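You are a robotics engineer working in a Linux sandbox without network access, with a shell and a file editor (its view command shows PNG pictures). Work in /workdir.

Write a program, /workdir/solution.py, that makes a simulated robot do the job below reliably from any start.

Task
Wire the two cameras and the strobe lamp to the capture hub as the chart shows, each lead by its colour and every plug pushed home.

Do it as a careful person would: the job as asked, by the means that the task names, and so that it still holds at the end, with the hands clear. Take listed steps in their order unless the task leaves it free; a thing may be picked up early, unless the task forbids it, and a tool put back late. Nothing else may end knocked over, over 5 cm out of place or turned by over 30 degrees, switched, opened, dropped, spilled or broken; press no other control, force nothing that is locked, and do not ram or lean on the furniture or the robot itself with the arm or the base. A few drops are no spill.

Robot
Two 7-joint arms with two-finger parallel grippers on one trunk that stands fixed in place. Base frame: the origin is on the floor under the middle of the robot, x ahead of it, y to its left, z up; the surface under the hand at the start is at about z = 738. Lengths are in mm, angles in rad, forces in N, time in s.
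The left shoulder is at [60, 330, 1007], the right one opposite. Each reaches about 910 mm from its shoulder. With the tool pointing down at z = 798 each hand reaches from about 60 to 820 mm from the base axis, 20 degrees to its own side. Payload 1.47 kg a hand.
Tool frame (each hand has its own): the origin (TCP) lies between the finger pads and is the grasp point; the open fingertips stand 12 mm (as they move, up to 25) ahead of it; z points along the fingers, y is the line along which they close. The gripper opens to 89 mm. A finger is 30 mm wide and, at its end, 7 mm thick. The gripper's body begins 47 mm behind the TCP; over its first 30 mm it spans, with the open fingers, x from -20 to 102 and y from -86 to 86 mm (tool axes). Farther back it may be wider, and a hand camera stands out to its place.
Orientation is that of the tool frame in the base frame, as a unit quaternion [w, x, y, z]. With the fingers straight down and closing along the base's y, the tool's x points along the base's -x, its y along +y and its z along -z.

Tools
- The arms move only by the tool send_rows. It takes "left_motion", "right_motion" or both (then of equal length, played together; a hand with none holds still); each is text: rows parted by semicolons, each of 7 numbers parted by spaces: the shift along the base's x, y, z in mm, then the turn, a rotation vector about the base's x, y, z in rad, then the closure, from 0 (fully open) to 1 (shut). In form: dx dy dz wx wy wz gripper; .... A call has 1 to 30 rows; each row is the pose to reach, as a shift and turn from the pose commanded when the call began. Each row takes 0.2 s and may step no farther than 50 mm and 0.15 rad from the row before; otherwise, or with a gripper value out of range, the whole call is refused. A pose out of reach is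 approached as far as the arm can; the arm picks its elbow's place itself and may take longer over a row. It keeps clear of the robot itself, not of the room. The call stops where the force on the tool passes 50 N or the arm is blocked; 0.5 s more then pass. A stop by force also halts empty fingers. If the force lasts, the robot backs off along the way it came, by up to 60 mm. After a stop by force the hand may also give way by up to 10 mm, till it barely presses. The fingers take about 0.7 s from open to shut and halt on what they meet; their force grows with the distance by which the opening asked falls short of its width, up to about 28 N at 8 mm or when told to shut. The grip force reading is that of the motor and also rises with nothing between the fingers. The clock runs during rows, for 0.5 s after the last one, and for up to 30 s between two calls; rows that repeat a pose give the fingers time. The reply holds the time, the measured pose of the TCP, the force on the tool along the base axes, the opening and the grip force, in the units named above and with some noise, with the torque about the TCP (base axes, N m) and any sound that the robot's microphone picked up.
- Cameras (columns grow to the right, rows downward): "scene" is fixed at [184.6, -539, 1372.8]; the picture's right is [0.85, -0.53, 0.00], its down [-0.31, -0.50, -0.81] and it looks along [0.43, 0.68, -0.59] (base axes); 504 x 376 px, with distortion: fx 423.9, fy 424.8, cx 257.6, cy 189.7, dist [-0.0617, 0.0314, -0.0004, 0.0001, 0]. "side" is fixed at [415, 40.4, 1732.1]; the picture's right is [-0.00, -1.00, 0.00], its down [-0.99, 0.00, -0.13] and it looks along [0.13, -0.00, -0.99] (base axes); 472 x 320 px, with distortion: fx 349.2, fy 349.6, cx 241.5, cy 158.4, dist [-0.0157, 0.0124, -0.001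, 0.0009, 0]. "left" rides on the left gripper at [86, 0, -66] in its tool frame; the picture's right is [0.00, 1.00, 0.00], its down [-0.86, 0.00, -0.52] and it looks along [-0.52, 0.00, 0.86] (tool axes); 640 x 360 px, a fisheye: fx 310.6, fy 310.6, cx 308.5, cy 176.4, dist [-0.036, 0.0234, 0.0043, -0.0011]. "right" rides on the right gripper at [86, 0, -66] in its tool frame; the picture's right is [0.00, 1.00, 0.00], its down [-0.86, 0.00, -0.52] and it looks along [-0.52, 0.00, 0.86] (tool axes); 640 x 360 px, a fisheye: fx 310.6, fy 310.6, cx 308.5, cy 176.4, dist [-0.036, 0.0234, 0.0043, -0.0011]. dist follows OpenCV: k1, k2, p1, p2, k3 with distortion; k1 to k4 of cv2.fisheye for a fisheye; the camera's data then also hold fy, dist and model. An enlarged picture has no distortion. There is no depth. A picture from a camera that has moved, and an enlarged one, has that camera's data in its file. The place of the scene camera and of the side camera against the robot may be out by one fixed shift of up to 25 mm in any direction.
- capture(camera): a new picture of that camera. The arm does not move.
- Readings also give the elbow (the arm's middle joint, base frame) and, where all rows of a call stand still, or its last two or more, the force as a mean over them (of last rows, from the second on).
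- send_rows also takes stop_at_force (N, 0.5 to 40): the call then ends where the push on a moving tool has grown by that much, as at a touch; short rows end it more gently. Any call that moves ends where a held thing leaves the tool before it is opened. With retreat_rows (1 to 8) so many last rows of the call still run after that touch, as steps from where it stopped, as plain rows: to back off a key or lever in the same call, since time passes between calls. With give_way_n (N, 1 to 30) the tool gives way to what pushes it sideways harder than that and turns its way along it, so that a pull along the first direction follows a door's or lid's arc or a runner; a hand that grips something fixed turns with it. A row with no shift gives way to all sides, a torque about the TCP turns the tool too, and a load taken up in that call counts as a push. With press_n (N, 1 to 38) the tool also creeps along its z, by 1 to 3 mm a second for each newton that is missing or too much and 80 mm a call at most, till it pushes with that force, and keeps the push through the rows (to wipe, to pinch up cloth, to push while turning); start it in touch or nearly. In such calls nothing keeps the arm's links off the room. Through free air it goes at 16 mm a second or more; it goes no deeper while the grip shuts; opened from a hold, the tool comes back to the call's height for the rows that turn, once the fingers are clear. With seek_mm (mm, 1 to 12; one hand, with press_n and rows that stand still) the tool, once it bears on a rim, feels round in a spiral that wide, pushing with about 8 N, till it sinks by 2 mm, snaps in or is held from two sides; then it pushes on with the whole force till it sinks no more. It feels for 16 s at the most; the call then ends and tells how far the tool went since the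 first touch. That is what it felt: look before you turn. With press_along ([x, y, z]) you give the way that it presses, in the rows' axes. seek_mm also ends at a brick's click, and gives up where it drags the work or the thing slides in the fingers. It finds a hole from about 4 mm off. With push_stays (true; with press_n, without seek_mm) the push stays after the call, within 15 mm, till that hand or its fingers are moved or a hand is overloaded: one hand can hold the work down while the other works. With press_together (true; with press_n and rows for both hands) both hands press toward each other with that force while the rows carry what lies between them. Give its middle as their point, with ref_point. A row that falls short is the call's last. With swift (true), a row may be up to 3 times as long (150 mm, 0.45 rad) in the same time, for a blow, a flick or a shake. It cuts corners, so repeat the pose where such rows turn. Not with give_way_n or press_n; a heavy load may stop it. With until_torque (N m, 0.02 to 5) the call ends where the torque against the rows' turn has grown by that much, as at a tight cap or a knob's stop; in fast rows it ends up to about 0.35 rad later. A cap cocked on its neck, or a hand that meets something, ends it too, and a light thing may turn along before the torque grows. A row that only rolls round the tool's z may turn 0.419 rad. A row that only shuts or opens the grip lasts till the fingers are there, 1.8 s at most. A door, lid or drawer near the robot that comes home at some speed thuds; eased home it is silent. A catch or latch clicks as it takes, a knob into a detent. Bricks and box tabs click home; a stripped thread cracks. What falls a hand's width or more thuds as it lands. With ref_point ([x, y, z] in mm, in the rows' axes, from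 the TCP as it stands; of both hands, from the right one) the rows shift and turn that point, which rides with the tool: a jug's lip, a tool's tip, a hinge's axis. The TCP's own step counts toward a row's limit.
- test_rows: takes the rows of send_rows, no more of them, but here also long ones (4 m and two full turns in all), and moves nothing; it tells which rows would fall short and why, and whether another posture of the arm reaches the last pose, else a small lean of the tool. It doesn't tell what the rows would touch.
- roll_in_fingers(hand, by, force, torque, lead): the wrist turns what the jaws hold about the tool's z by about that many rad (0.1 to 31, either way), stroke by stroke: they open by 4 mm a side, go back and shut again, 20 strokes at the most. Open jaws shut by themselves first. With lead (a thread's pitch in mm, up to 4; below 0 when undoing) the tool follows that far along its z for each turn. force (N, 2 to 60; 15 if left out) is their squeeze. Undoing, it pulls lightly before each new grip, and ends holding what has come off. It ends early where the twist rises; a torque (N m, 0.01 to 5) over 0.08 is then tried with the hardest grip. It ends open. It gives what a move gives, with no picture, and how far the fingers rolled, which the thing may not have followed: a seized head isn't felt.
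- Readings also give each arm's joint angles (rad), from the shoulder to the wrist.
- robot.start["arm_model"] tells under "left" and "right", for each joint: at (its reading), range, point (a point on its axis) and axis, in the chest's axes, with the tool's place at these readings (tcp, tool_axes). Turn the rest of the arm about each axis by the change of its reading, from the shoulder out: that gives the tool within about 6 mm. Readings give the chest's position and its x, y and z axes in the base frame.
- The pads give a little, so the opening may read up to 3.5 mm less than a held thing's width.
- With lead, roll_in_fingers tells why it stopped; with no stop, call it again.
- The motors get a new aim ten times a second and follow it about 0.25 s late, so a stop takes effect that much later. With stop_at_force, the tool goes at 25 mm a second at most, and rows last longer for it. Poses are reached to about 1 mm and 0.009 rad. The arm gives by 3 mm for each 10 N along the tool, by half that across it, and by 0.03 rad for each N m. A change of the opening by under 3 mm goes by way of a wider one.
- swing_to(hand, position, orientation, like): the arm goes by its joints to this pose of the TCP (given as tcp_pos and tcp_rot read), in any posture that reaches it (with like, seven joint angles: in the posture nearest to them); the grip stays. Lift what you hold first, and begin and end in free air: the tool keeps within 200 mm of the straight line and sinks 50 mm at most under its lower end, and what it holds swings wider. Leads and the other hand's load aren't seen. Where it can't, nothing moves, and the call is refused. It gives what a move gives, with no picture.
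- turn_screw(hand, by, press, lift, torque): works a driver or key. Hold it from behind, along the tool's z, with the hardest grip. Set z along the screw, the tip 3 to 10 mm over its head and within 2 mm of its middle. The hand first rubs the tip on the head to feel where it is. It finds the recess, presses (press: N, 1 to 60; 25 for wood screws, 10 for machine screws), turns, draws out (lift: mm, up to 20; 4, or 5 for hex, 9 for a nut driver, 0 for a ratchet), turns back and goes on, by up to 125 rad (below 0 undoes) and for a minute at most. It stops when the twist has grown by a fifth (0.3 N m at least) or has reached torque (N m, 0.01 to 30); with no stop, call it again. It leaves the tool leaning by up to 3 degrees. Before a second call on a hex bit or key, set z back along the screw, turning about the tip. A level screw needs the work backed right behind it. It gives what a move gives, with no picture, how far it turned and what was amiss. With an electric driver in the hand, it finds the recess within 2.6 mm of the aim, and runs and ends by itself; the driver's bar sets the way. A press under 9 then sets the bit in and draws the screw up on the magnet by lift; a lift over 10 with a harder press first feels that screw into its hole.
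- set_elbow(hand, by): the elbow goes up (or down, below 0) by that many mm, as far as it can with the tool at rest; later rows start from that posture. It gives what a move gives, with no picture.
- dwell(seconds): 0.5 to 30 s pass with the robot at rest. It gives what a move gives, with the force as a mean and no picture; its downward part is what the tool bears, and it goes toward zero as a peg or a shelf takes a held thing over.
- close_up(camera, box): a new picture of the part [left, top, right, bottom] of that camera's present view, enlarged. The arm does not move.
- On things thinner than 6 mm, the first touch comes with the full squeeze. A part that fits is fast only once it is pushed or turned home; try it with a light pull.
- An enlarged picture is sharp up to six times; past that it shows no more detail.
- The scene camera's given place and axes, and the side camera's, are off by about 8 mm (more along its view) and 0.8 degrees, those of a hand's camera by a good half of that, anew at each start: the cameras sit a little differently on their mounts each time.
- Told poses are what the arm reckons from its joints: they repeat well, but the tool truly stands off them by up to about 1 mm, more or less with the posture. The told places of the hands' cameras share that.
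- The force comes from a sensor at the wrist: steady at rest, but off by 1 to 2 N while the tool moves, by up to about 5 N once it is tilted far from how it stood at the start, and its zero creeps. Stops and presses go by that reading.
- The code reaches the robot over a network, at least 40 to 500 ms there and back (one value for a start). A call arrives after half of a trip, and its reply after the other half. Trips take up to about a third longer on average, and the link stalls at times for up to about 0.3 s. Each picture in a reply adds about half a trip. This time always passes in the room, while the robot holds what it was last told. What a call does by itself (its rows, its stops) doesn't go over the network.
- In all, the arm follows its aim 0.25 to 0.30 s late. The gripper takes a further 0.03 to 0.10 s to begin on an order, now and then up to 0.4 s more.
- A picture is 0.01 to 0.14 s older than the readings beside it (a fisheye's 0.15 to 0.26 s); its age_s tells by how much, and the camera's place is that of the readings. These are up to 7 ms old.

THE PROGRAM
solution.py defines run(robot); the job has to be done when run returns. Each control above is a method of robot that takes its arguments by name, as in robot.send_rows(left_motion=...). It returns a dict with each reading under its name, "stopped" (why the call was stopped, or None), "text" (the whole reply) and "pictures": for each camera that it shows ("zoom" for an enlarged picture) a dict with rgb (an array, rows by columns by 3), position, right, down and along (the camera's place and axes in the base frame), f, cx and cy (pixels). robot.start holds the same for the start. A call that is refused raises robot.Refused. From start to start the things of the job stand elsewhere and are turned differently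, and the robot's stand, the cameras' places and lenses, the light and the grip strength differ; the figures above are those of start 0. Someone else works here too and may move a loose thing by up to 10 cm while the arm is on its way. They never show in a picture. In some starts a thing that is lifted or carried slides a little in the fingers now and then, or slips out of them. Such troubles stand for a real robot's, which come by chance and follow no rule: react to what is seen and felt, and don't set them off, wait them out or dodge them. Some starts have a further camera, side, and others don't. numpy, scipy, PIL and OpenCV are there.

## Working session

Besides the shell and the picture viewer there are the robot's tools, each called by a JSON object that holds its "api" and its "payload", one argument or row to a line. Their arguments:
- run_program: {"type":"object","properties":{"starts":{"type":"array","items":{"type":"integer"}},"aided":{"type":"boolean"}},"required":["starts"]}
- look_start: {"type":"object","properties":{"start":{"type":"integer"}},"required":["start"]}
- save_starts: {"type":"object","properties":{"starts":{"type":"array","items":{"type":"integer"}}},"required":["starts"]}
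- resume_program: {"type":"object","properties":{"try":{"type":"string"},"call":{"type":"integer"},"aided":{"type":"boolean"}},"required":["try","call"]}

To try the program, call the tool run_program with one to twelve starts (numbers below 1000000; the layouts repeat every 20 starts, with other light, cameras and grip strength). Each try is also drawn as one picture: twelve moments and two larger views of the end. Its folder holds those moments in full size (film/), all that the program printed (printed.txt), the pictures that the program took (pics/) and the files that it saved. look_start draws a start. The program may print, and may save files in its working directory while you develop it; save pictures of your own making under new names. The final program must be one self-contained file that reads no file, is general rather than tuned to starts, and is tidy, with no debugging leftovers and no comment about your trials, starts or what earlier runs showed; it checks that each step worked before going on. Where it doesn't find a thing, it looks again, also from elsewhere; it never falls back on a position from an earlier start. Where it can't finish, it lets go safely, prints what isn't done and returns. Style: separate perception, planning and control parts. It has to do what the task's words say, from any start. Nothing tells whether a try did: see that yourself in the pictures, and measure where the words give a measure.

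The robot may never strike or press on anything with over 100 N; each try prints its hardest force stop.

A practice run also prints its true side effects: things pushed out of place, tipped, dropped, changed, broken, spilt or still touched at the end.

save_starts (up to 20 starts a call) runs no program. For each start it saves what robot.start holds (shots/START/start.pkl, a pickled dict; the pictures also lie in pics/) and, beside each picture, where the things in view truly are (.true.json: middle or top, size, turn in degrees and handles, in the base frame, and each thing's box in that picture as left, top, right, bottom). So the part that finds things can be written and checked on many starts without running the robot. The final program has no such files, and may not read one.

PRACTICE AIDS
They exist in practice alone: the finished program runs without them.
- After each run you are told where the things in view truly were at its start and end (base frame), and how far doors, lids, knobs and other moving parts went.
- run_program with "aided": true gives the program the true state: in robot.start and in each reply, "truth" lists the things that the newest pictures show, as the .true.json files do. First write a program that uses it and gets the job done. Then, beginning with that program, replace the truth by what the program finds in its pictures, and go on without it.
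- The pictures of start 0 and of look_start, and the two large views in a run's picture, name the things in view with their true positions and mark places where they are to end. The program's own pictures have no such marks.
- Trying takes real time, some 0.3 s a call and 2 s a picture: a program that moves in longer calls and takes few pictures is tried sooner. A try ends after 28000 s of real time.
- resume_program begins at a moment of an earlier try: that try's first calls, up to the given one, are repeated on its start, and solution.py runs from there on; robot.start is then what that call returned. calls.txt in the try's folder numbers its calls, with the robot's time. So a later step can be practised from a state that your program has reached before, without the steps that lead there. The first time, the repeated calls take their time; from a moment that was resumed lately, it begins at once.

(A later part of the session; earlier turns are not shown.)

View /workdir/tmp/m.png

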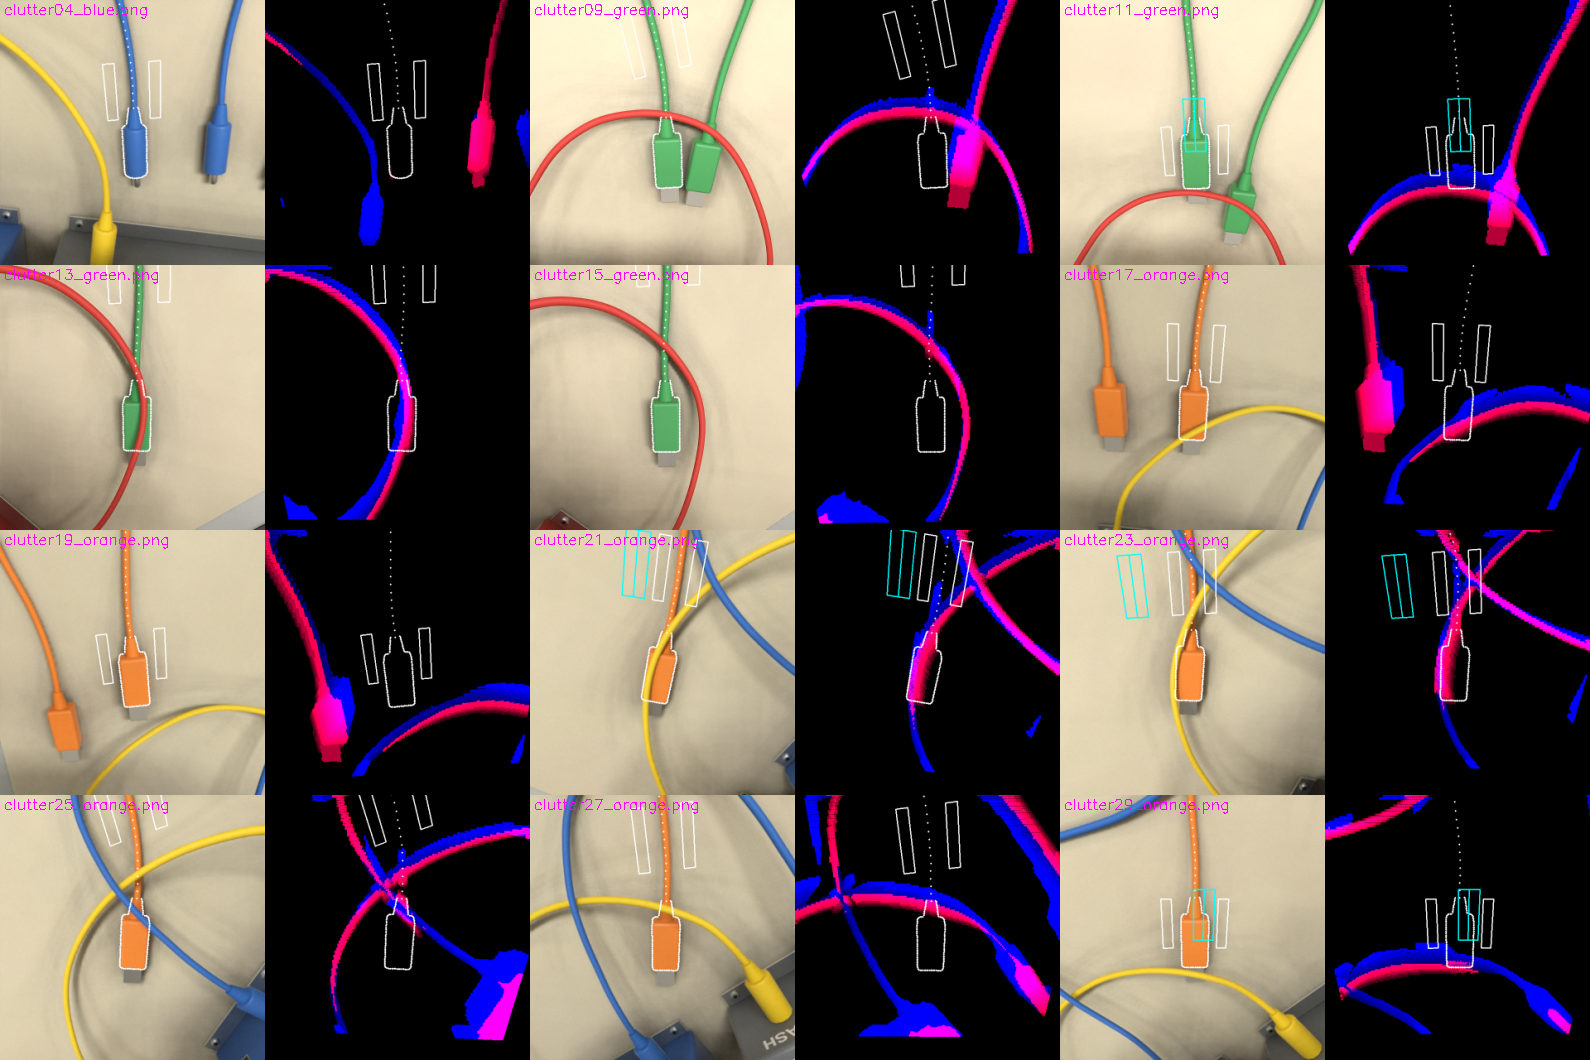

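```bash
cd /workdir/dev; wc -l p*.py dbg.py; cat p1_base.py; cat p2_see.py
```

```text
   94 p1_base.py
  429 p2_see.py
  178 p3_plan.py
  470 p4_act.py
   28 dbg.py
 1199 total
"""Wire two cameras and a strobe lamp to the capture hub, as the chart shows.

Parts: the things of the job, perception, planning, control, and run().
Lengths are in mm, angles in rad, forces in N; places are in the base frame.
"""
import itertools
from dataclasses import dataclass, replace

import cv2
import numpy as np
from scipy import ndimage
from scipy.optimize import least_squares
from scipy.spatial.transform import Rotation

# =============================================================================
# The things of the job
# =============================================================================

ROUND, SQUARE = "round", "square"
LEADS = {"red": ROUND, "orange": SQUARE, "yellow": ROUND, "green": SQUARE, "blue": ROUND}

# The devices are screwed down in a row. Places along it count from the hub's middle, to the left.
DEVICES = {  # middle, width
    "red camera": (195.0, 86.0), "hub": (0.0, 236.0), "blue camera": (-195.0, 86.0), "strobe": (-298.0, 52.0)}
DEVICE_DEPTH, DEVICE_HEIGHT, FLANGE = 60.0, 66.0, 11.0
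SOCKETS = {  # place, kind; from left to right, as on the chart
    "red camera SYNC": (217.0, ROUND), "red camera DATA": (173.0, SQUARE),
    "hub DATA A": (88.0, SQUARE), "hub SYNC A": (44.0, ROUND), "hub DATA B": (0.0, SQUARE),
    "hub SYNC B": (-44.0, ROUND), "hub FLASH": (-88.0, ROUND),
    "blue camera SYNC": (-173.0, ROUND), "blue camera DATA": (-217.0, SQUARE),
    "strobe FLASH": (-298.0, ROUND)}
SOCKET_HEIGHT = 38.0
RIM = {ROUND: (7.2, 7.2), SQUARE: (13.75, 9.85)}

# A plug's origin is the middle of its body's front; x runs toward its metal tip.
BODY_LENGTH, BODY_HEIGHT, PLUG_LENGTH = 31.8, 15.0, 42.9
BODY_WIDTH = {ROUND: 15.0, SQUARE: 17.0}
TIP_LENGTH = {ROUND: 10.0, SQUARE: 14.0}
CABLE_RADIUS = 2.0

# A hand's pose has its origin at the TCP, x ahead along the pads and z up, away from the fingertips.
SIDE = {"left": 1.0, "right": -1.0}
FULL_OPENING = 88.8
FINGER_REACH, SHUT_REACH = 23.9, 24.8  # of the fingertips below the TCP: around a plug, and when shut
PAD_HALF, PAD_THICKNESS = 16.0, 6.5
BOSS_HALF, BOSS_THICKNESS, BOSS_RISE = 8.5, 13.5, 8.5  # the stiffener on a finger's back
FINGER_CORNERS = np.array([[-13.3, 6.32, -24.8], [-13.3, -6.32, -24.8], [-5.2, 13.54, -15.2], [-5.2, -13.54, -15.2]])

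TABLE_GUESS = 738.0
UP = np.array([0.0, 0.0, 1.0])


def attitude(yaw=0.0, pitch=0.0, roll=0.0):
    """Axes of a thing that heads along yaw, with its nose raised by pitch."""
    return Rotation.from_euler("ZYX", [yaw, -pitch, roll]).as_matrix()


def wrap(angle):
    return (angle + np.pi) % (2 * np.pi) - np.pi


@dataclass
class Pose:
    at: np.ndarray
    axes: np.ndarray

    def place(self, local):
        return self.at + np.asarray(local, float) @ self.axes.T

    def local(self, points):
        return (np.asarray(points, float) - self.at) @ self.axes

    def __mul__(self, other):
        return Pose(self.place(other.at), self.axes @ other.axes)

    def inverse(self):
        return Pose(-self.at @ self.axes, self.axes.T)

    def shifted(self, by):
        return Pose(self.at + by, self.axes)

    def moved(self, x=0.0, y=0.0, z=0.0):
        """This pose after a shift along its own axes."""
        return Pose(self.place([x, y, z]), self.axes)

    def nudged(self, step):
        """This pose after a shift and a turn (six numbers) in its own axes."""
        return self * Pose(step[:3], Rotation.from_rotvec(step[3:]).as_matrix())

    def angles(self):
        yaw, pitch, roll = Rotation.from_matrix(self.axes).as_euler("ZYX")
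        return np.array([yaw, -pitch, roll])


# =============================================================================
# Perception
# =============================================================================

HUES = {"red": -3.0, "orange": 21.5, "yellow": 51.0, "green": 145.0, "blue": -142.0}
TABLE_TINT = np.array([0.05, 0.04])
CABLE_STEP = 4.0


def tint(rgb):
    """Colour without its brightness, as a point in a plane."""
    rgb = np.asarray(rgb, np.float32)
    red, green, blue = rgb[..., 0], rgb[..., 1], rgb[..., 2]
    return np.stack([red - (green + blue) / 2, 0.866 * (green - blue)], -1) / (rgb.sum(-1, keepdims=True) + 30)


class View:
    """A picture of a hand camera. mount corrects the camera's told place; ground is the table's tint."""

    def __init__(self, picture, mount=np.zeros(6), ground=TABLE_TINT):
        self.rgb = np.asarray(picture["rgb"], np.float32)
        axes = np.array([picture["right"], picture["down"], picture["along"]], float).T
        self.told = Pose(np.array(picture["position"], float), Rotation.from_matrix(axes).as_matrix())
        self.camera = self.told.nudged(mount)
        self.focal = np.array([picture["f"], picture.get("fy", picture["f"])])
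        self.centre = np.array([picture["cx"], picture["cy"]])
        self.fisheye = picture["dist"] if picture.get("model") == "fisheye" else None
        self.ground = ground
        self._colours = None

    def project(self, points, camera=None):
        seen = (camera or self.camera).local(points)
        if self.fisheye is None:
            flat = seen[..., :2] / np.maximum(seen[..., 2:], 1e-3)
        else:
            radius = np.maximum(np.linalg.norm(seen[..., :2], axis=-1, keepdims=True), 1e-9)
            angle = np.arctan2(radius, seen[..., 2:])
            flat = seen[..., :2] / radius * angle * np.polyval([*self.fisheye[::-1], 1], angle ** 2)
        return flat * self.focal + self.centre

    def shows(self, points, margin=2):
        pixels = self.project(points)
        return ((pixels >= margin) & (pixels < np.array(self.rgb.shape[1::-1]) - margin)).all(-1)

    def pixels_per_mm(self, point):
        ends = self.project([point, point + self.camera.axes[:, 0]])
        return np.linalg.norm(ends[1] - ends[0])

    def sample(self, image, points):
        return sample(image, self.project(points))

    def colour(self, name):
        """How much each pixel looks like that lead's colour, from 0 to 1."""
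        if self._colours is None:
            away = tint(cv2.GaussianBlur(self.rgb, (0, 0), 0.6)) - self.ground
            strength = np.clip((np.linalg.norm(away, axis=-1) - 0.05) / 0.11, 0, 1)
            hue = np.arctan2(away[..., 1], away[..., 0])
            off = np.abs(wrap(hue[..., None] - np.radians(list(HUES.values()))))
            nearest = np.where(off.min(-1) < 0.45, off.argmin(-1), -1)
            self._colours = {key: np.float32(strength * (nearest == index)) for index, key in enumerate(HUES)}
        return self._colours[name]

    def other_colours(self, name):
        """Where things of the other leads' colours are, without the fringes that colours have."""
        others = sum(self.colour(other) for other in LEADS if other != name)
        return cv2.morphologyEx(others, cv2.MORPH_OPEN, np.ones((5, 5) if self.fisheye is None else (2, 2)))


def sample(image, pixels):
    """The image at a grid (rows, columns, 2) of pixel places."""
    pixels = np.float32(np.clip(pixels, -1e4, 1e4))
    return cv2.remap(image, pixels[..., 0], pixels[..., 1], cv2.INTER_LINEAR)


def grid(first, second):
    return np.stack(np.meshgrid(first, second, indexing="ij"), -1)


def level_grid(xs, ys, height):
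    return np.dstack([grid(xs, ys), np.full((len(xs), len(ys)), height)])


# ---- the row of devices and its sockets ----

def find_row(views, table):
    """Rough pose of the row (the middle socket of the hub, x inward), from the two coloured cameras."""
    step = 2.0
    xs, ys = np.arange(350.0, 950.0, step), np.arange(-600.0, 600.0, step)
    score = 0.0
    for colour in ("red", "blue"):
        middle, width = DEVICES[colour + " camera"]
        size = (int(width / step) | 1, int(DEVICE_DEPTH / step) | 1)
        covers = [np.mean([cv2.blur(view.sample(view.colour(colour), level_grid(
            xs + DEVICE_DEPTH / 2, ys + middle, table + height)), size) for height in (3, DEVICE_HEIGHT)], 0)
            for view in views]
        score = score + np.max(covers, 0) / 2
    if score.max() < 0.65:
        return None
    x, y = ndimage.center_of_mass(np.maximum(score - score.max() + 0.02, 0))
    return Pose(np.array([xs[0] + x * step, ys[0] + y * step, table + SOCKET_HEIGHT]), np.eye(3))


def socket_pose(row, name):
    return row.moved(y=SOCKETS[name][0])


def table_tint(view, row):
    points = row.place(level_grid(np.arange(-200.0, -40, 4), np.arange(-280.0, 220, 4), -SOCKET_HEIGHT))
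    return np.median(tint(view.sample(view.rgb, points))[view.shows(points)], 0)


def rim_points(kind):
    """Points on a socket's light rim, across and up from its middle, and the outward normals there."""
    half = np.array(RIM[kind]) / 2
    if kind == ROUND:
        turn = np.linspace(0, 2 * np.pi, 48, endpoint=False)
        normals = np.stack([np.cos(turn), np.sin(turn)], -1)
        return normals * half, normals
    normals = np.repeat([[1.0, 0], [0, 1], [-1, 0], [0, -1]], 12, 0)
    along = np.tile(np.linspace(-0.8, 0.8, 12), 4)[:, None] * normals[:, ::-1]
    return (normals + along) * half, normals


class SocketPatch:
    """The device's face around a socket's expected pose, seen square on, with thin light lines brought out."""
    PIXEL, HALF_RIM = 0.125, 64

    def __init__(self, view, socket, kind, reach):
        self.socket, self.kind, self.reach = socket, kind, int(reach / self.PIXEL)
        span = np.arange(-self.reach - self.HALF_RIM, self.reach + self.HALF_RIM + 1) * self.PIXEL
        points = socket.place(np.roll(level_grid(span, span, 0.0), 1, -1))
        light = np.log(view.sample(view.rgb, points).min(-1) + 12)
        self.ridge = (cv2.GaussianBlur(light, (0, 0), 1.6) - cv2.GaussianBlur(light, (0, 0), 4.5)) * view.shows(points)
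        stencil = np.zeros((2 * self.HALF_RIM + 1,) * 2, np.float32)
        stencil[tuple((np.round(rim_points(kind)[0] / self.PIXEL).astype(int) + self.HALF_RIM).T)] = 1
        self.scores = cv2.matchTemplate(np.float32(np.clip(self.ridge / 0.04, -1, 1)), stencil / stencil.sum(), cv2.TM_CCORR)

    def locate(self, near=(0.0, 0.0), within=np.inf):
        """The middle of the rim on the expected face, or None."""
        span = np.arange(-self.reach, self.reach + 1) * self.PIXEL
        offsets = grid(span, span)
        scores = np.where(np.linalg.norm(offsets - near, axis=-1) <= within, self.scores, -1)
        if scores.max() < 0.7:
            return None
        offset = offsets.reshape(-1, 2)[scores.argmax()]
        points, normals = rim_points(self.kind)
        steps = np.linspace(-0.7, 0.7, 29)
        places = (points + offset)[:, None] + normals[:, None] * steps[:, None]
        crest = steps[sample(self.ridge, places[..., ::-1] / self.PIXEL + self.reach + self.HALF_RIM).argmax(1)]
        terms = np.hstack([normals, normals ** 2])
        fit = least_squares(lambda x: terms @ x - crest, np.zeros(4), loss="cauchy", f_scale=0.08)
        if np.median(np.abs(fit.fun)) > 0.12:
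            return None
        return self.socket.place([0, *(offset + fit.x[:2])])


def find_sockets(view, row, reach):
    """Pixel places of the sockets that the view shows within reach of where they are expected."""
    patches = {name: SocketPatch(view, socket_pose(row, name), kind, reach)
               for name, (_, kind) in SOCKETS.items() if view.shows(socket_pose(row, name).at, 25)}
    if not patches:
        return {}
    together = sum(ndimage.maximum_filter(patch.scores, 17) for patch in patches.values())
    peak = np.unravel_index(ndimage.uniform_filter(together, 9).argmax(), together.shape)
    shared = (np.array(peak) - len(together) // 2) * SocketPatch.PIXEL
    found = {name: patch.locate(shared, 4.0) for name, patch in patches.items()}
    return {name: view.project(point) for name, point in found.items() if point is not None}


def find_finger_corners(view, hand):
    """Pixel places of the FINGER_CORNERS of the shut hand against the table, or None."""
    cell, half, reach = 0.08, 20, 190
    span = (np.arange(-reach, reach) + 0.5) * cell
    light = cv2.GaussianBlur(view.rgb.max(-1), (0, 0), 0.7)
    edge = np.zeros((2 * half, 2 * half), np.float32)
    edge[half - 5:half, :half], edge[half:half + 5, :half] = 1, -1
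    corners = hand.place(FINGER_CORNERS)
    scales = np.array([view.pixels_per_mm(corner) for corner in corners])
    scores = []
    for pixel, scale, side in zip(view.project(corners), scales, np.sign(FINGER_CORNERS[:, 1]).astype(int)):
        patch = sample(light, pixel + grid(span, span)[..., ::-1] * scale)
        top, flank = (cv2.matchTemplate(patch, kernel[:, ::side] / (5 * half), cv2.TM_CCORR).clip(0)
                      for kernel in (edge, edge.T[::-1, ::-1]))
        scores.append(np.sqrt(top * flank))
    together = sum(np.sqrt(ndimage.maximum_filter(score, 45)) for score in scores)
    cells = grid(*[np.arange(len(together))] * 2).reshape(-1, 2)
    near = np.abs(cells - cells[ndimage.uniform_filter(together, 15).argmax()]).max(1) < 25
    scores = np.reshape(scores, (len(corners), -1)) * near
    if scores.max(1).min() < 15:
        return None
    return view.project(corners) + (cells[scores.argmax(1), ::-1] + half - reach) * cell * scales[:, None]


def fit_rig(fingers, sightings, row, table=None):
    """The camera's mount and the row's pose that best explain what was seen.

    fingers is (view, corners, their pixels); sightings is [(view, {socket: pixel})].
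    """
    def unpack(x):
        return x[:6], Pose(row.at + x[6:9], attitude(row.angles()[0] + x[9]))

    def misfit(x):
        mount, fitted = unpack(x)
        view, corners, pixels = fingers
        errors = [mount / [5, 5, 5, 0.006, 0.006, 0.006], x[6:9] / 30, [fitted.angles()[0] / 0.01],
                  (view.project(corners, view.told.nudged(mount)) - pixels).ravel() / (0.0006 * view.focal[0])]
        for view, pixels in sightings:
            seen = view.project([socket_pose(fitted, name).at for name in pixels], view.told.nudged(mount))
            errors.append((seen - list(pixels.values())).ravel() / (0.002 * view.focal[0]))
        if table is not None:
            errors.append([(fitted.at[2] - SOCKET_HEIGHT - table) / 0.25])
        return np.concatenate(errors)

    return unpack(least_squares(misfit, np.zeros(10), loss="soft_l1", x_scale="jac").x)


# ---- plugs ----

def rings(*sections):
    """Corners of a twelve-sided solid of revolution with these (x, radius) sections."""
    turn = np.arange(12) * np.pi / 6
    return np.vstack([np.stack([np.full(12, x), r * np.cos(turn), r * np.sin(turn)], -1) for x, r in sections])


def rounded_box(size, radius):
    ball = np.array([v for v in itertools.product((0, 0.5, 1), repeat=3) if max(v) == 1])
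    corner = np.array(size) / 2 - radius + radius * ball / np.linalg.norm(ball, axis=1, keepdims=True)
    return np.vstack([corner * signs for signs in itertools.product((1, -1), repeat=3)]) - [size[0] / 2, 0, 0]


BODY = {ROUND: rings((0, 6.7), (-0.8, 7.5), (0.8 - BODY_LENGTH, 7.5), (-BODY_LENGTH, 6.7)),
        SQUARE: rounded_box((BODY_LENGTH, BODY_WIDTH[SQUARE], BODY_HEIGHT), 2.0)}
SLEEVE = rings((-BODY_LENGTH, 4.82), (-PLUG_LENGTH, 2.97))
CABLE_END = rings((-PLUG_LENGTH, CABLE_RADIUS), (-PLUG_LENGTH - 8, CABLE_RADIUS + 0.4))


def outline(view, pose, kind):
    """Points (in the plug's axes) that make its coloured outline in the view, and their pixel normals."""
    solids = [BODY[kind], SLEEVE, CABLE_END]
    pixels = [np.float32(view.project(pose.place(solid))) for solid in solids]
    hulls = [cv2.convexHull(p, returnPoints=False).ravel() for p in pixels]
    spacing = 0.9 * view.pixels_per_mm(pose.at)
    points, normals = [], []
    for index in range(2):
        solid, flat, hull = solids[index], pixels[index], hulls[index]
        edges = np.roll(flat[hull], -1, 0) - flat[hull]
        lengths = np.maximum(np.linalg.norm(edges, axis=1), 1e-6)
        marks = np.arange(0, lengths.sum(), spacing)
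        edge = np.searchsorted(np.cumsum(lengths), marks).clip(max=len(hull) - 1)
        part = (1 - (np.cumsum(lengths)[edge] - marks) / lengths[edge])[:, None]
        places = flat[hull[edge]] + part * edges[edge]
        bare = np.array([all(cv2.pointPolygonTest(pixels[other][hulls[other]], tuple(map(float, place)), True) < -0.5 * spacing
                             for other in range(3) if other != index) for place in places])
        points.append(((1 - part) * solid[hull[edge]] + part * solid[np.roll(hull, -1)[edge]])[bare])
        normals.append((edges[edge, ::-1] * [1, -1] / lengths[edge, None])[bare])
    return np.vstack(points), np.vstack(normals)


def find_edges(view, colour, pixels, normals, reach, scale):
    """Along each normal, the pixel at which the colour ends, and whether there is one within reach (mm)."""
    step = 0.5
    side = max(int(0.8 * scale / step), 3)
    count = int(reach * scale / step) + side
    steps = np.arange(-count, count + 1) * step
    places = pixels[:, None] + normals[:, None] * steps[:, None]
    kernel = np.r_[np.ones(side), 0, -np.ones(side)] / side
    fall = ndimage.correlate1d(sample(view.colour(colour), places), kernel, axis=1, mode="nearest")
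    rough = (fall * (1 - 0.4 * np.abs(steps) / steps[-1])).argmax(1)
    change = ndimage.gaussian_filter1d(sample(view.rgb, places), 1.8, axis=1, order=1)
    near = np.abs(np.arange(len(steps)) - rough[:, None]) <= max(0.35 * scale, 1.5) / step
    sharp = np.where(near, (change ** 2).sum(-1), 0) ** 2
    offset = (sharp * steps).sum(1) / np.maximum(sharp.sum(1), 1e-9)
    within = ((places >= 0) & (places <= np.array(view.rgb.shape[1::-1]) - 1)).all((1, 2))
    return pixels + normals * offset[:, None], within & (fall[np.arange(len(rough)), rough] > 0.3)


def fit_plug(views, colour, guess, spread, part=None, coverable=True):
    """The plug's pose that fits its outline in the views, and the share of the outline that agrees.

    spread says how far the pose may well be from the guess, along and about the plug's own axes.
    part picks the points of the outline that count. Where other leads can cover it, their edges are left out.
    """
    middle = Pose(np.array([-BODY_LENGTH / 2, 0, 0]), np.eye(3))
    back = middle.inverse()
    covers = [view.other_colours(colour) * coverable for view in views]
    step, share = np.zeros(6), 0.0
    for reach in (4.0, 2.5, 1.2, 0.7):
        pose = (guess * middle).nudged(step) * back
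        matches, total = [], 0
        for view, cover in zip(views, covers):
            points, normals = outline(view, pose, LEADS[colour])
            if part:
                points, normals = points[part(points)], normals[part(points)]
            scale, pixels = view.pixels_per_mm(pose.at), view.project(pose.place(points))
            edges, found = find_edges(view, colour, pixels, normals, reach, scale)
            bare = sample(cover, np.stack([pixels, edges + scale * normals], 1)).max(1) < 0.5
            matches.append((view, points[found & bare], normals[found & bare], edges[found & bare], scale))
            total += max(bare.sum(), len(points) / 2)

        def gaps(x):
            moved = (guess * middle).nudged(x) * back
            return np.concatenate([((view.project(moved.place(points)) - edges) * normals).sum(1) / scale
                                   for view, points, normals, edges, scale in matches])

        def misfit(x):
            errors = gaps(x) / (0.2 * reach)
            return np.r_[np.sign(errors) * np.sqrt(np.log1p(errors ** 2)), x / spread]

        step = least_squares(misfit, step, x_scale=spread, max_nfev=15).x
        share = np.sum(np.abs(gaps(step)) < 0.45) / total
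    return (guess * middle).nudged(step) * back, share


def fit_held_plug(view, colour, guess):
    """The pose of a plug between the fingers, or None. Its flanks are left out, as the pads mirror its colour."""
    def ends(points):
        return np.abs(points[:, 1]) < BODY_WIDTH[LEADS[colour]] / 2 - 1.2

    for x, z, pitch in itertools.product((0.0, -6.0, 6.0), (0.0, -4.0), (0.0, 0.2, -0.2)):
        start = guess * Pose(np.array([x - 20, 0, z]), attitude(0, pitch)).moved(20)
        plug, share = fit_plug([view], colour, start, np.array([3, 1, 3, 0.02, 0.08, 0.03]), ends, coverable=False)
        if share > 0.8:
            return plug
    return None


def seat_gap(view, colour, socket):
    """How far the plug stands out of that socket, by its rear; None where no plug is in it."""
    fits = [fit_plug([view], colour, socket.moved(-gap), np.array([4, 1, 0.5, 0.02, 0.02, 0.04]),
                     lambda points: points[:, 0] < -24) for gap in (0.0, 6.0)]
    plug, share = max(fits, key=lambda fit: fit[1])
    note("   seat", socket.local(plug.at), np.degrees(plug.angles()), round(share, 2))
    return -socket.local(plug.at)[0] if share > 0.6 else None


def plug_stencils(yaw, cell):
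    """Weights around a body's middle that sum to 1: over a plug lying at that yaw, and around it."""
    span = np.arange(-40.0, 40.1, cell)
    along, across = np.moveaxis(grid(span, span) @ attitude(yaw)[:2, :2], -1, 0)
    along, across = along - BODY_LENGTH / 2, np.abs(across)
    inside = [(0.75, (along < -1) & (along > 1 - BODY_LENGTH) & (across < 6.5)),
              (0.25, (along < -BODY_LENGTH) & (along > -PLUG_LENGTH - 4) & (across < 2.5))]
    around = [(0.3, (along < -BODY_LENGTH - 4) & (along > -PLUG_LENGTH - 6) & (across > 5.5) & (across < 10)),
              (0.4, (along > 2) & (along < 10) & (across < 8)),
              (0.3, (along < 0) & (along > -BODY_LENGTH) & (across > 9) & (across < 14))]
    return [np.float32(sum(weight * part / part.sum() for weight, part in parts)) for parts in (inside, around)]


def find_plugs(view, colour, row, count, near=None):
    """Poses of up to so many plugs of a colour that lie in front of the row, or right near a place."""
    cell, level = 1.25, BODY_HEIGHT / 2 - SOCKET_HEIGHT
    xs, ys = np.arange(-360.0, -FLANGE, cell), np.arange(-460.0, 400.0, cell)
    if near is not None:
        xs, ys = (values[np.abs(values - middle) < 55] for values, middle in zip((xs, ys), row.local(near)))
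    points = row.place(level_grid(xs, ys, level))
    own, others = view.sample(view.colour(colour), points), view.sample(view.other_colours(colour), points)
    yaws, scores = np.arange(48) * np.pi / 24, []
    for inside, around in (plug_stencils(yaw, cell) for yaw in yaws):
        bare, covered, beside = (cv2.filter2D(image, -1, stencil, borderType=cv2.BORDER_CONSTANT)
                                 for image, stencil in ((own, inside), (others, inside), (own, around)))
        scores.append((bare > 0.45) * (bare + 0.9 * np.minimum(covered, 0.35) - 0.75 * beside))
    best, turn, found = np.max(scores, 0), np.argmax(scores, 0), []
    if near is not None:
        best[np.linalg.norm(points - near, axis=-1) > 22] = 0
    while len(found) < count and best.size and best.max() > 0.6:
        i, j = np.unravel_index(best.argmax(), best.shape)
        middle = Pose(points[i, j], row.axes @ attitude(yaws[turn[i, j]]))
        found.append(middle.moved(BODY_LENGTH / 2))
        away = np.abs(middle.local(points))
        best[(away[..., 0] < 28) & (away[..., 1] < 12)] = 0
    return found


def trace_cable(views, colour, plug, table, length=104.0):
    """Points, CABLE_STEP apart, along the first stretch of the cable behind a lying plug."""
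    images = [cv2.GaussianBlur(view.colour(colour) + 0.6 * view.other_colours(colour), (0, 0),
                               1.3 * view.pixels_per_mm(plug.at)) for view in views]
    turns, climbs = grid(np.linspace(-0.24, 0.24, 13), [-1.0, 0.0, 1.0]).reshape(-1, 2).T
    paths, headings, scores = plug.place([[[-PLUG_LENGTH, 0, 0]]]), plug.angles()[:1] + np.pi, np.zeros(1)
    for _ in range(int(length / CABLE_STEP)):
        headings = headings[:, None] + turns
        heights = np.maximum(paths[:, -1, 2:] + climbs, table + CABLE_RADIUS)
        ends = np.dstack([paths[:, -1:, :2] + CABLE_STEP * np.dstack([np.cos(headings), np.sin(headings)]), heights])
        fits = [np.where(view.shows(ends, 12), view.sample(image, ends), np.nan) for view, image in zip(views, images)]
        scores = scores[:, None] + np.nanmean([*fits, 0 * heights], 0) - 1.5 * turns ** 2 - 0.003 * (heights - table)
        _, distinct = np.unique(np.round(np.dstack([ends, 10 * headings]).reshape(-1, 4)[np.argsort(-scores, None)[:3000]]),
                                axis=0, return_index=True)
        kept = np.unravel_index(np.argsort(-scores, None)[np.sort(distinct)[:200]], scores.shape)
        paths, headings, scores = np.hstack([paths[kept[0]], ends[kept][:, None]]), headings[kept], scores[kept]
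    return paths[0]


def clear_spot(view, row, near):
    """The place on the table in front of the row, near that place along it, that lies farthest from all leads."""
    cell = 2.0
    xs, ys = np.arange(-260.0, 0, cell), np.arange(-200.0, 200, cell) + near
    points = row.place(level_grid(xs, ys, -SOCKET_HEIGHT))
    cover = sum(view.sample(view.colour(colour), points) for colour in LEADS)
    room = np.minimum(ndimage.distance_transform_edt(cover < 0.3) * cell, 40)
    inside = (np.abs(xs + 110) < 75)[:, None] & (np.abs(ys - near) < 90)
    return points.reshape(-1, 3)[np.argmax(room * inside - 0.01 * np.abs(ys - near))]


class Clutter:
    """What lies around a plug and its cable: the places, how high it may reach there, and how high its low part."""
    LEVELS = np.array([2.0, 5.0, 8.0, 12.0, 16.5, 20.0, 24.0, 28.0, 32.0, 36.0, 40.0, 44.0])

    def __init__(self, views, colour, plug, cable, table, neighbours):
        frame = Pose(np.r_[plug.at[:2], table], attitude(plug.angles()[0]))
        floor = frame.place(level_grid(np.arange(-165.0, 60.0), np.arange(-85.0, 86.0), 0.0))
        points = np.concatenate([floor + level * UP for level in self.LEVELS])
        possible, seen = True, False
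        for view in views:
            own, scale = np.zeros(view.rgb.shape[:2], np.float32), view.pixels_per_mm(plug.at)
            for solid in (BODY[LEADS[colour]], SLEEVE):
                cv2.fillConvexPoly(own, cv2.convexHull(np.int32(np.round(view.project(plug.place(solid))))), 1.0)
            cv2.polylines(own, [np.int32(np.round(view.project(cable)))], False, 1.0, int(5 * scale))
            own = cv2.dilate(own, np.ones((3, 3)), iterations=int(scale) + 1)
            same = view.colour(colour)
            strange, hidden = np.moveaxis(view.sample(np.dstack(
                [view.other_colours(colour) + same * (1 - own), same]), points) > 0.3, -1, 0)
            possible, seen = possible & (strange | hidden | ~view.shows(points)), seen | strange
        filled = (possible & seen).reshape(len(self.LEVELS), -1)
        floor = floor.reshape(-1, 3)
        for name, pose in neighbours:
            x, y, _ = pose.local(floor).T
            filled[:3] |= (x > 0) & (x < TIP_LENGTH[LEADS[name]]) & (np.abs(y) < RIM[LEADS[name]][0] / 2)
        heights = (filled * (self.LEVELS[:, None] + CABLE_RADIUS))[:, filled.any(0)]
        self.places, self.tops, self.low = floor[filled.any(0)], heights.max(0), heights[:4].max(0)
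```

```bash
cd /workdir/dev; cat p3_plan.py
```

```text
# =============================================================================
# Planning
# =============================================================================

CHART = {"red camera SYNC": "red", "hub SYNC A": "red", "red camera DATA": "green", "hub DATA A": "green",
         "hub DATA B": "orange", "blue camera DATA": "orange", "hub SYNC B": "blue", "blue camera SYNC": "blue",
         "hub FLASH": "yellow", "strobe FLASH": "yellow"}
# A lead's first plug opens its bend, which keeps the second one free; a finished lead covers few loose plugs.
ORDER = ["strobe FLASH", "hub FLASH", "blue camera SYNC", "hub SYNC B", "red camera SYNC", "hub SYNC A",
         "hub DATA A", "red camera DATA", "hub DATA B", "blue camera DATA"]

WORK_MIDDLE = {"left": 130.0, "right": -150.0}
GRIP_BACK = 21.0  # from a plug's front to the middle of the pads
OVER_PLUGS = BODY_HEIGHT + 3.0


def strain(hand, pose):
    """How near the arm is to the end of its reach or of its wrist's turn; up to 1 is comfortable."""
    shoulder = pose.local([60.0, 330.0 * SIDE[hand], 1007.0])
    wrist = np.r_[76 * shoulder[:2] / np.linalg.norm(shoulder[:2]), 247.0]
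    stretch = np.linalg.norm(wrist - shoulder)
    bearing = np.arctan2(pose.at[1] - 330.0 * SIDE[hand], pose.at[0] - 60.0)
    inward = SIDE[hand] * wrap(bearing - pose.angles()[0])
    return max(stretch / 634, np.hypot(stretch / 660, max(inward, 0) / 0.8), -inward / 2.4)


def view_pose(hand, at, yaw=0.0):
    """A pose at that place, leaning and turning outward as far as the arm needs."""
    poses = [Pose(at, attitude(yaw + turn * SIDE[hand], lean)) for turn in (0, 0.2, 0.4) for lean in np.arange(0, 0.55, 0.05)]
    return min(poses, key=lambda pose: max(strain(hand, pose), 1))


def on_table(pose, table):
    return Pose(np.r_[pose.at[:2], table], attitude(pose.angles()[0]))


@dataclass
class Grasp:
    """A way of taking hold of a lead. The fingers come down open, or else shut at land and sweep to the spot."""
    spot: Pose  # on the table under the middle of the pads
    pitch: float
    opening: float
    level: float = 2.0  # of the fingertips over the table
    land: tuple = None  # in the spot's axes
    back: float = None  # from the plug's front to the spot; None on the cable
    bother: float = 0.0  # what it costs even where nothing is in its way

    def hand(self, level=None, shift=(0.0, 0.0)):
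        rise = (self.level if level is None else level) + PAD_HALF * np.sin(self.pitch)
        return Pose(self.spot.place([*shift, rise]), attitude(self.spot.angles()[0], self.pitch)).moved(z=FINGER_REACH)

    def held(self):
        """The plug's pose in the hand once the fingers have shut on it."""
        return self.hand().inverse() * self.spot.moved(self.back, 0, BODY_HEIGHT / 2)

    def resembles(self, other):
        starts = [grasp.spot.place([*(grasp.land or (0, 0)), 0]) for grasp in (self, other)]
        return ((self.land is None) == (other.land is None) and np.linalg.norm(starts[0] - starts[1]) < 15
                and np.linalg.norm(self.spot.at - other.spot.at) < (7 if self.back else 15))


def plug_grasp(plug, width, pitch=0.0, skew=0.0, back=GRIP_BACK, slack=12.0, aside=0.0, level=2.0):
    """A grasp of a plug's body; plug lies on the table's plane. Skewed fingers turn the plug as they shut."""
    spot = plug.moved(-back, aside) * Pose(np.zeros(3), attitude(skew))
    opening = width / np.cos(skew) + 2 * PAD_HALF * np.tan(abs(skew)) + slack
    bother = 2 * (back - GRIP_BACK) + 2 * (12 - slack) + 2 * abs(aside) + 12 * (level - 2)
    return Grasp(spot, pitch, opening, level, None, back, bother)


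def plug_grasps(plug, width, pitch, skew):
    for back, (slack, aside), level in itertools.product(
            (GRIP_BACK, 25.0, 29.0), ((12.0, 0.0), (7.0, 0.0), (4.5, 0.0), (7.0, 1.5), (7.0, -1.5)), (2.0, 4.5)):
        yield plug_grasp(plug, width, pitch, skew, back, slack, aside, level)


def cable_grasps(hand, cable, table):
    for index in range(2, len(cable) - 4, 2):
        ahead = cable[index - 2] - cable[index + 2]
        for turn, opening in itertools.product((0, np.pi), (20.0, 13.0)):
            spot = on_table(Pose(cable[index], attitude(np.arctan2(ahead[1], ahead[0]) + turn)), table)
            grasps = [Grasp(spot, pitch, opening, 1.2, bother=110 + 2 * index - opening) for pitch in (0.0, 0.1, 0.2, 0.3)]
            yield min(grasps, key=lambda grasp: max(strain(hand, grasp.hand()), 0.97))


def sweeps(grasp, sleeves):
    """The same grasp, reached by pushing raised cables aside. They are stiff near the sleeves of seated plugs."""
    for distance, turn in [(0.0, 0.0), *itertools.product((8.0, 16.0, 24.0, 34.0, 46.0), np.arange(8) * np.pi / 4)]:
        stiff = sum(max(0, 65 - np.linalg.norm((sleeve - grasp.spot.at)[:2])) for sleeve in sleeves)
        yield replace(grasp, land=(distance * np.cos(turn), distance * np.sin(turn)),
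                      bother=grasp.bother + 20 + 0.8 * distance + 4 * stiff)


def overlap(places, heights, level, half):
    """The volume of clutter (places in the hand's axes) in the way of the fingers, or between them, from a level up."""
    along, across = np.abs(places[:, :2]).T
    pads = (along < PAD_HALF + 1) & (across < half + PAD_THICKNESS + 1)
    bosses = (along < BOSS_HALF) & (across < half + BOSS_THICKNESS) & ~pads
    weights = np.where(across[pads] < half, 2, 1)
    return weights @ np.clip(heights[pads] - level, 0, 6) + 0.3 * np.clip(heights[bosses] - level - BOSS_RISE, 0, 6).sum()


def grasp_cost(grasp, clutter):
    places = grasp.spot.local(clutter.places)
    if grasp.land is None:
        return grasp.bother + overlap(places, clutter.tops, grasp.level, grasp.opening / 2)
    return (grasp.bother + overlap(places - [*grasp.land, 0], clutter.tops, OVER_PLUGS, 1.0)
            + overlap(places, clutter.low, grasp.level, grasp.opening / 2))


def hits_fixtures(hand, opening, row, wired):
    """Whether the hand would meet a device or a seated plug at this pose or on its way down to it."""
    half = opening / 2
    parts = [(PAD_HALF, half + PAD_THICKNESS, 0), (BOSS_HALF, half + BOSS_THICKNESS, BOSS_RISE),
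             (14, half + 20, 44), (10, half + 36, 58), (10, half + 58, 64), (26, 62, 72)]
    points = hand.place([[x * length, y * width, rise - FINGER_REACH] for length, width, rise in parts
                         for x in np.linspace(-1, 1, 5) for y in np.linspace(-1, 1, 7)])
    x, y, z = (row.local(points) + [0, 0, SOCKET_HEIGHT]).T
    hit = False
    for middle, width in DEVICES.values():
        hit |= (np.abs(y - middle) < width / 2 + 2) & ((x > -2) & (z < DEVICE_HEIGHT + 2) | (x > -FLANGE - 1) & (z < 7))
    for name in wired:
        hit |= (np.abs(y - SOCKETS[name][0]) < 10) & (x > -PLUG_LENGTH - 4) & (z < SOCKET_HEIGHT + 8)
    return hit.any()


def feasible(grasp, hand, row, wired):
    poses = [(grasp.hand(), grasp.opening)] + ([(grasp.hand(OVER_PLUGS, grasp.land), 0.0)] if grasp.land else [])
    return all(strain(hand, pose) < 1.015 and not hits_fixtures(pose, opening, row, wired) for pose, opening in poses)


def choose_grasp(grasps, hand, clutter, row, wired, failed):
    """The cheapest of the grasps or their sweeps that is feasible and unlike those that failed, and its cost."""
    sleeves = [socket_pose(row, name).place([-PLUG_LENGTH, 0, 0]) for name in wired]
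    options = [option for grasp in grasps for option in (grasp, *sweeps(grasp, sleeves))]
    costs = [grasp_cost(grasp, clutter) + 150 * sum(map(grasp.resembles, failed)) for grasp in options]
    return next(((options[index], costs[index]) for index in np.argsort(costs)
                 if feasible(options[index], hand, row, wired)), (None, np.inf))


def choose_hand(plug, socket, usual):
    """The hand, its lean and its skew with which the plug can be taken and pushed home, or None."""
    options = itertools.product(SIDE, np.arange(0, 0.36, 0.05), np.arange(-0.75, 0.76, 0.125))
    for hand, pitch, skew in sorted(options, key=lambda o: 0.15 * (o[0] != usual) + o[1] + 0.4 * abs(o[2])):
        grasp = plug_grasp(plug, 0.0, pitch, skew)
        seat = socket * grasp.held().inverse()
        poses = (grasp.hand(), grasp.hand(60), seat.shifted(8 * socket.axes[:, 0]), seat.shifted(25 * UP))
        if all(strain(hand, pose) < 1 for pose in poses):
            return hand, pitch, skew
    return None


def back_off(grasp, clutter):
    """How far the held plug has to be drawn back before it is lifted, so that its tip hooks nothing."""
    if grasp.land and grasp.land[0] < -5:
        return 20 - grasp.land[0]
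    x, y, _ = grasp.spot.local(clutter.places).T
    return 22.0 * (np.sum((x > PAD_HALF) & (x < grasp.back + 14) & (np.abs(y) < 7) & (clutter.tops > 10)) > 10)


def choose_drag(grasp, plug, width, hand, clutter, row, wired, socket):
    """The grasp of the cable, moved to where the plug will lie free and can be taken."""
    heading = wrap(plug.angles()[0] - row.angles()[0])
    best, lowest = grasp, np.inf
    for x, y, share in itertools.product(range(-75, -14, 15), range(-45, 46, 15), (0.0, 0.5)):
        moved = replace(grasp, land=None, spot=Pose(grasp.spot.at + plug.axes @ [x, y, 0], attitude(-share * heading) @ grasp.spot.axes))
        rest = moved.spot * grasp.spot.inverse() * plug
        then = plug_grasp(rest, width, slack=20.0)
        cost = grasp_cost(then, clutter) - 0.5 * x + 1.5 * abs(y) + 15 * share
        if cost < lowest and feasible(moved, hand, row, wired):
            back, along, _ = row.local(rest.at)
            cost += 300 * hits_fixtures(then.hand(), then.opening, row, wired) + 300 * (back < -200 or along < -310)
            if cost < lowest:
                cost += 300 * (choose_hand(rest, socket, hand) is None)
            if cost < lowest:
                best, lowest = moved, cost
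    return best
```

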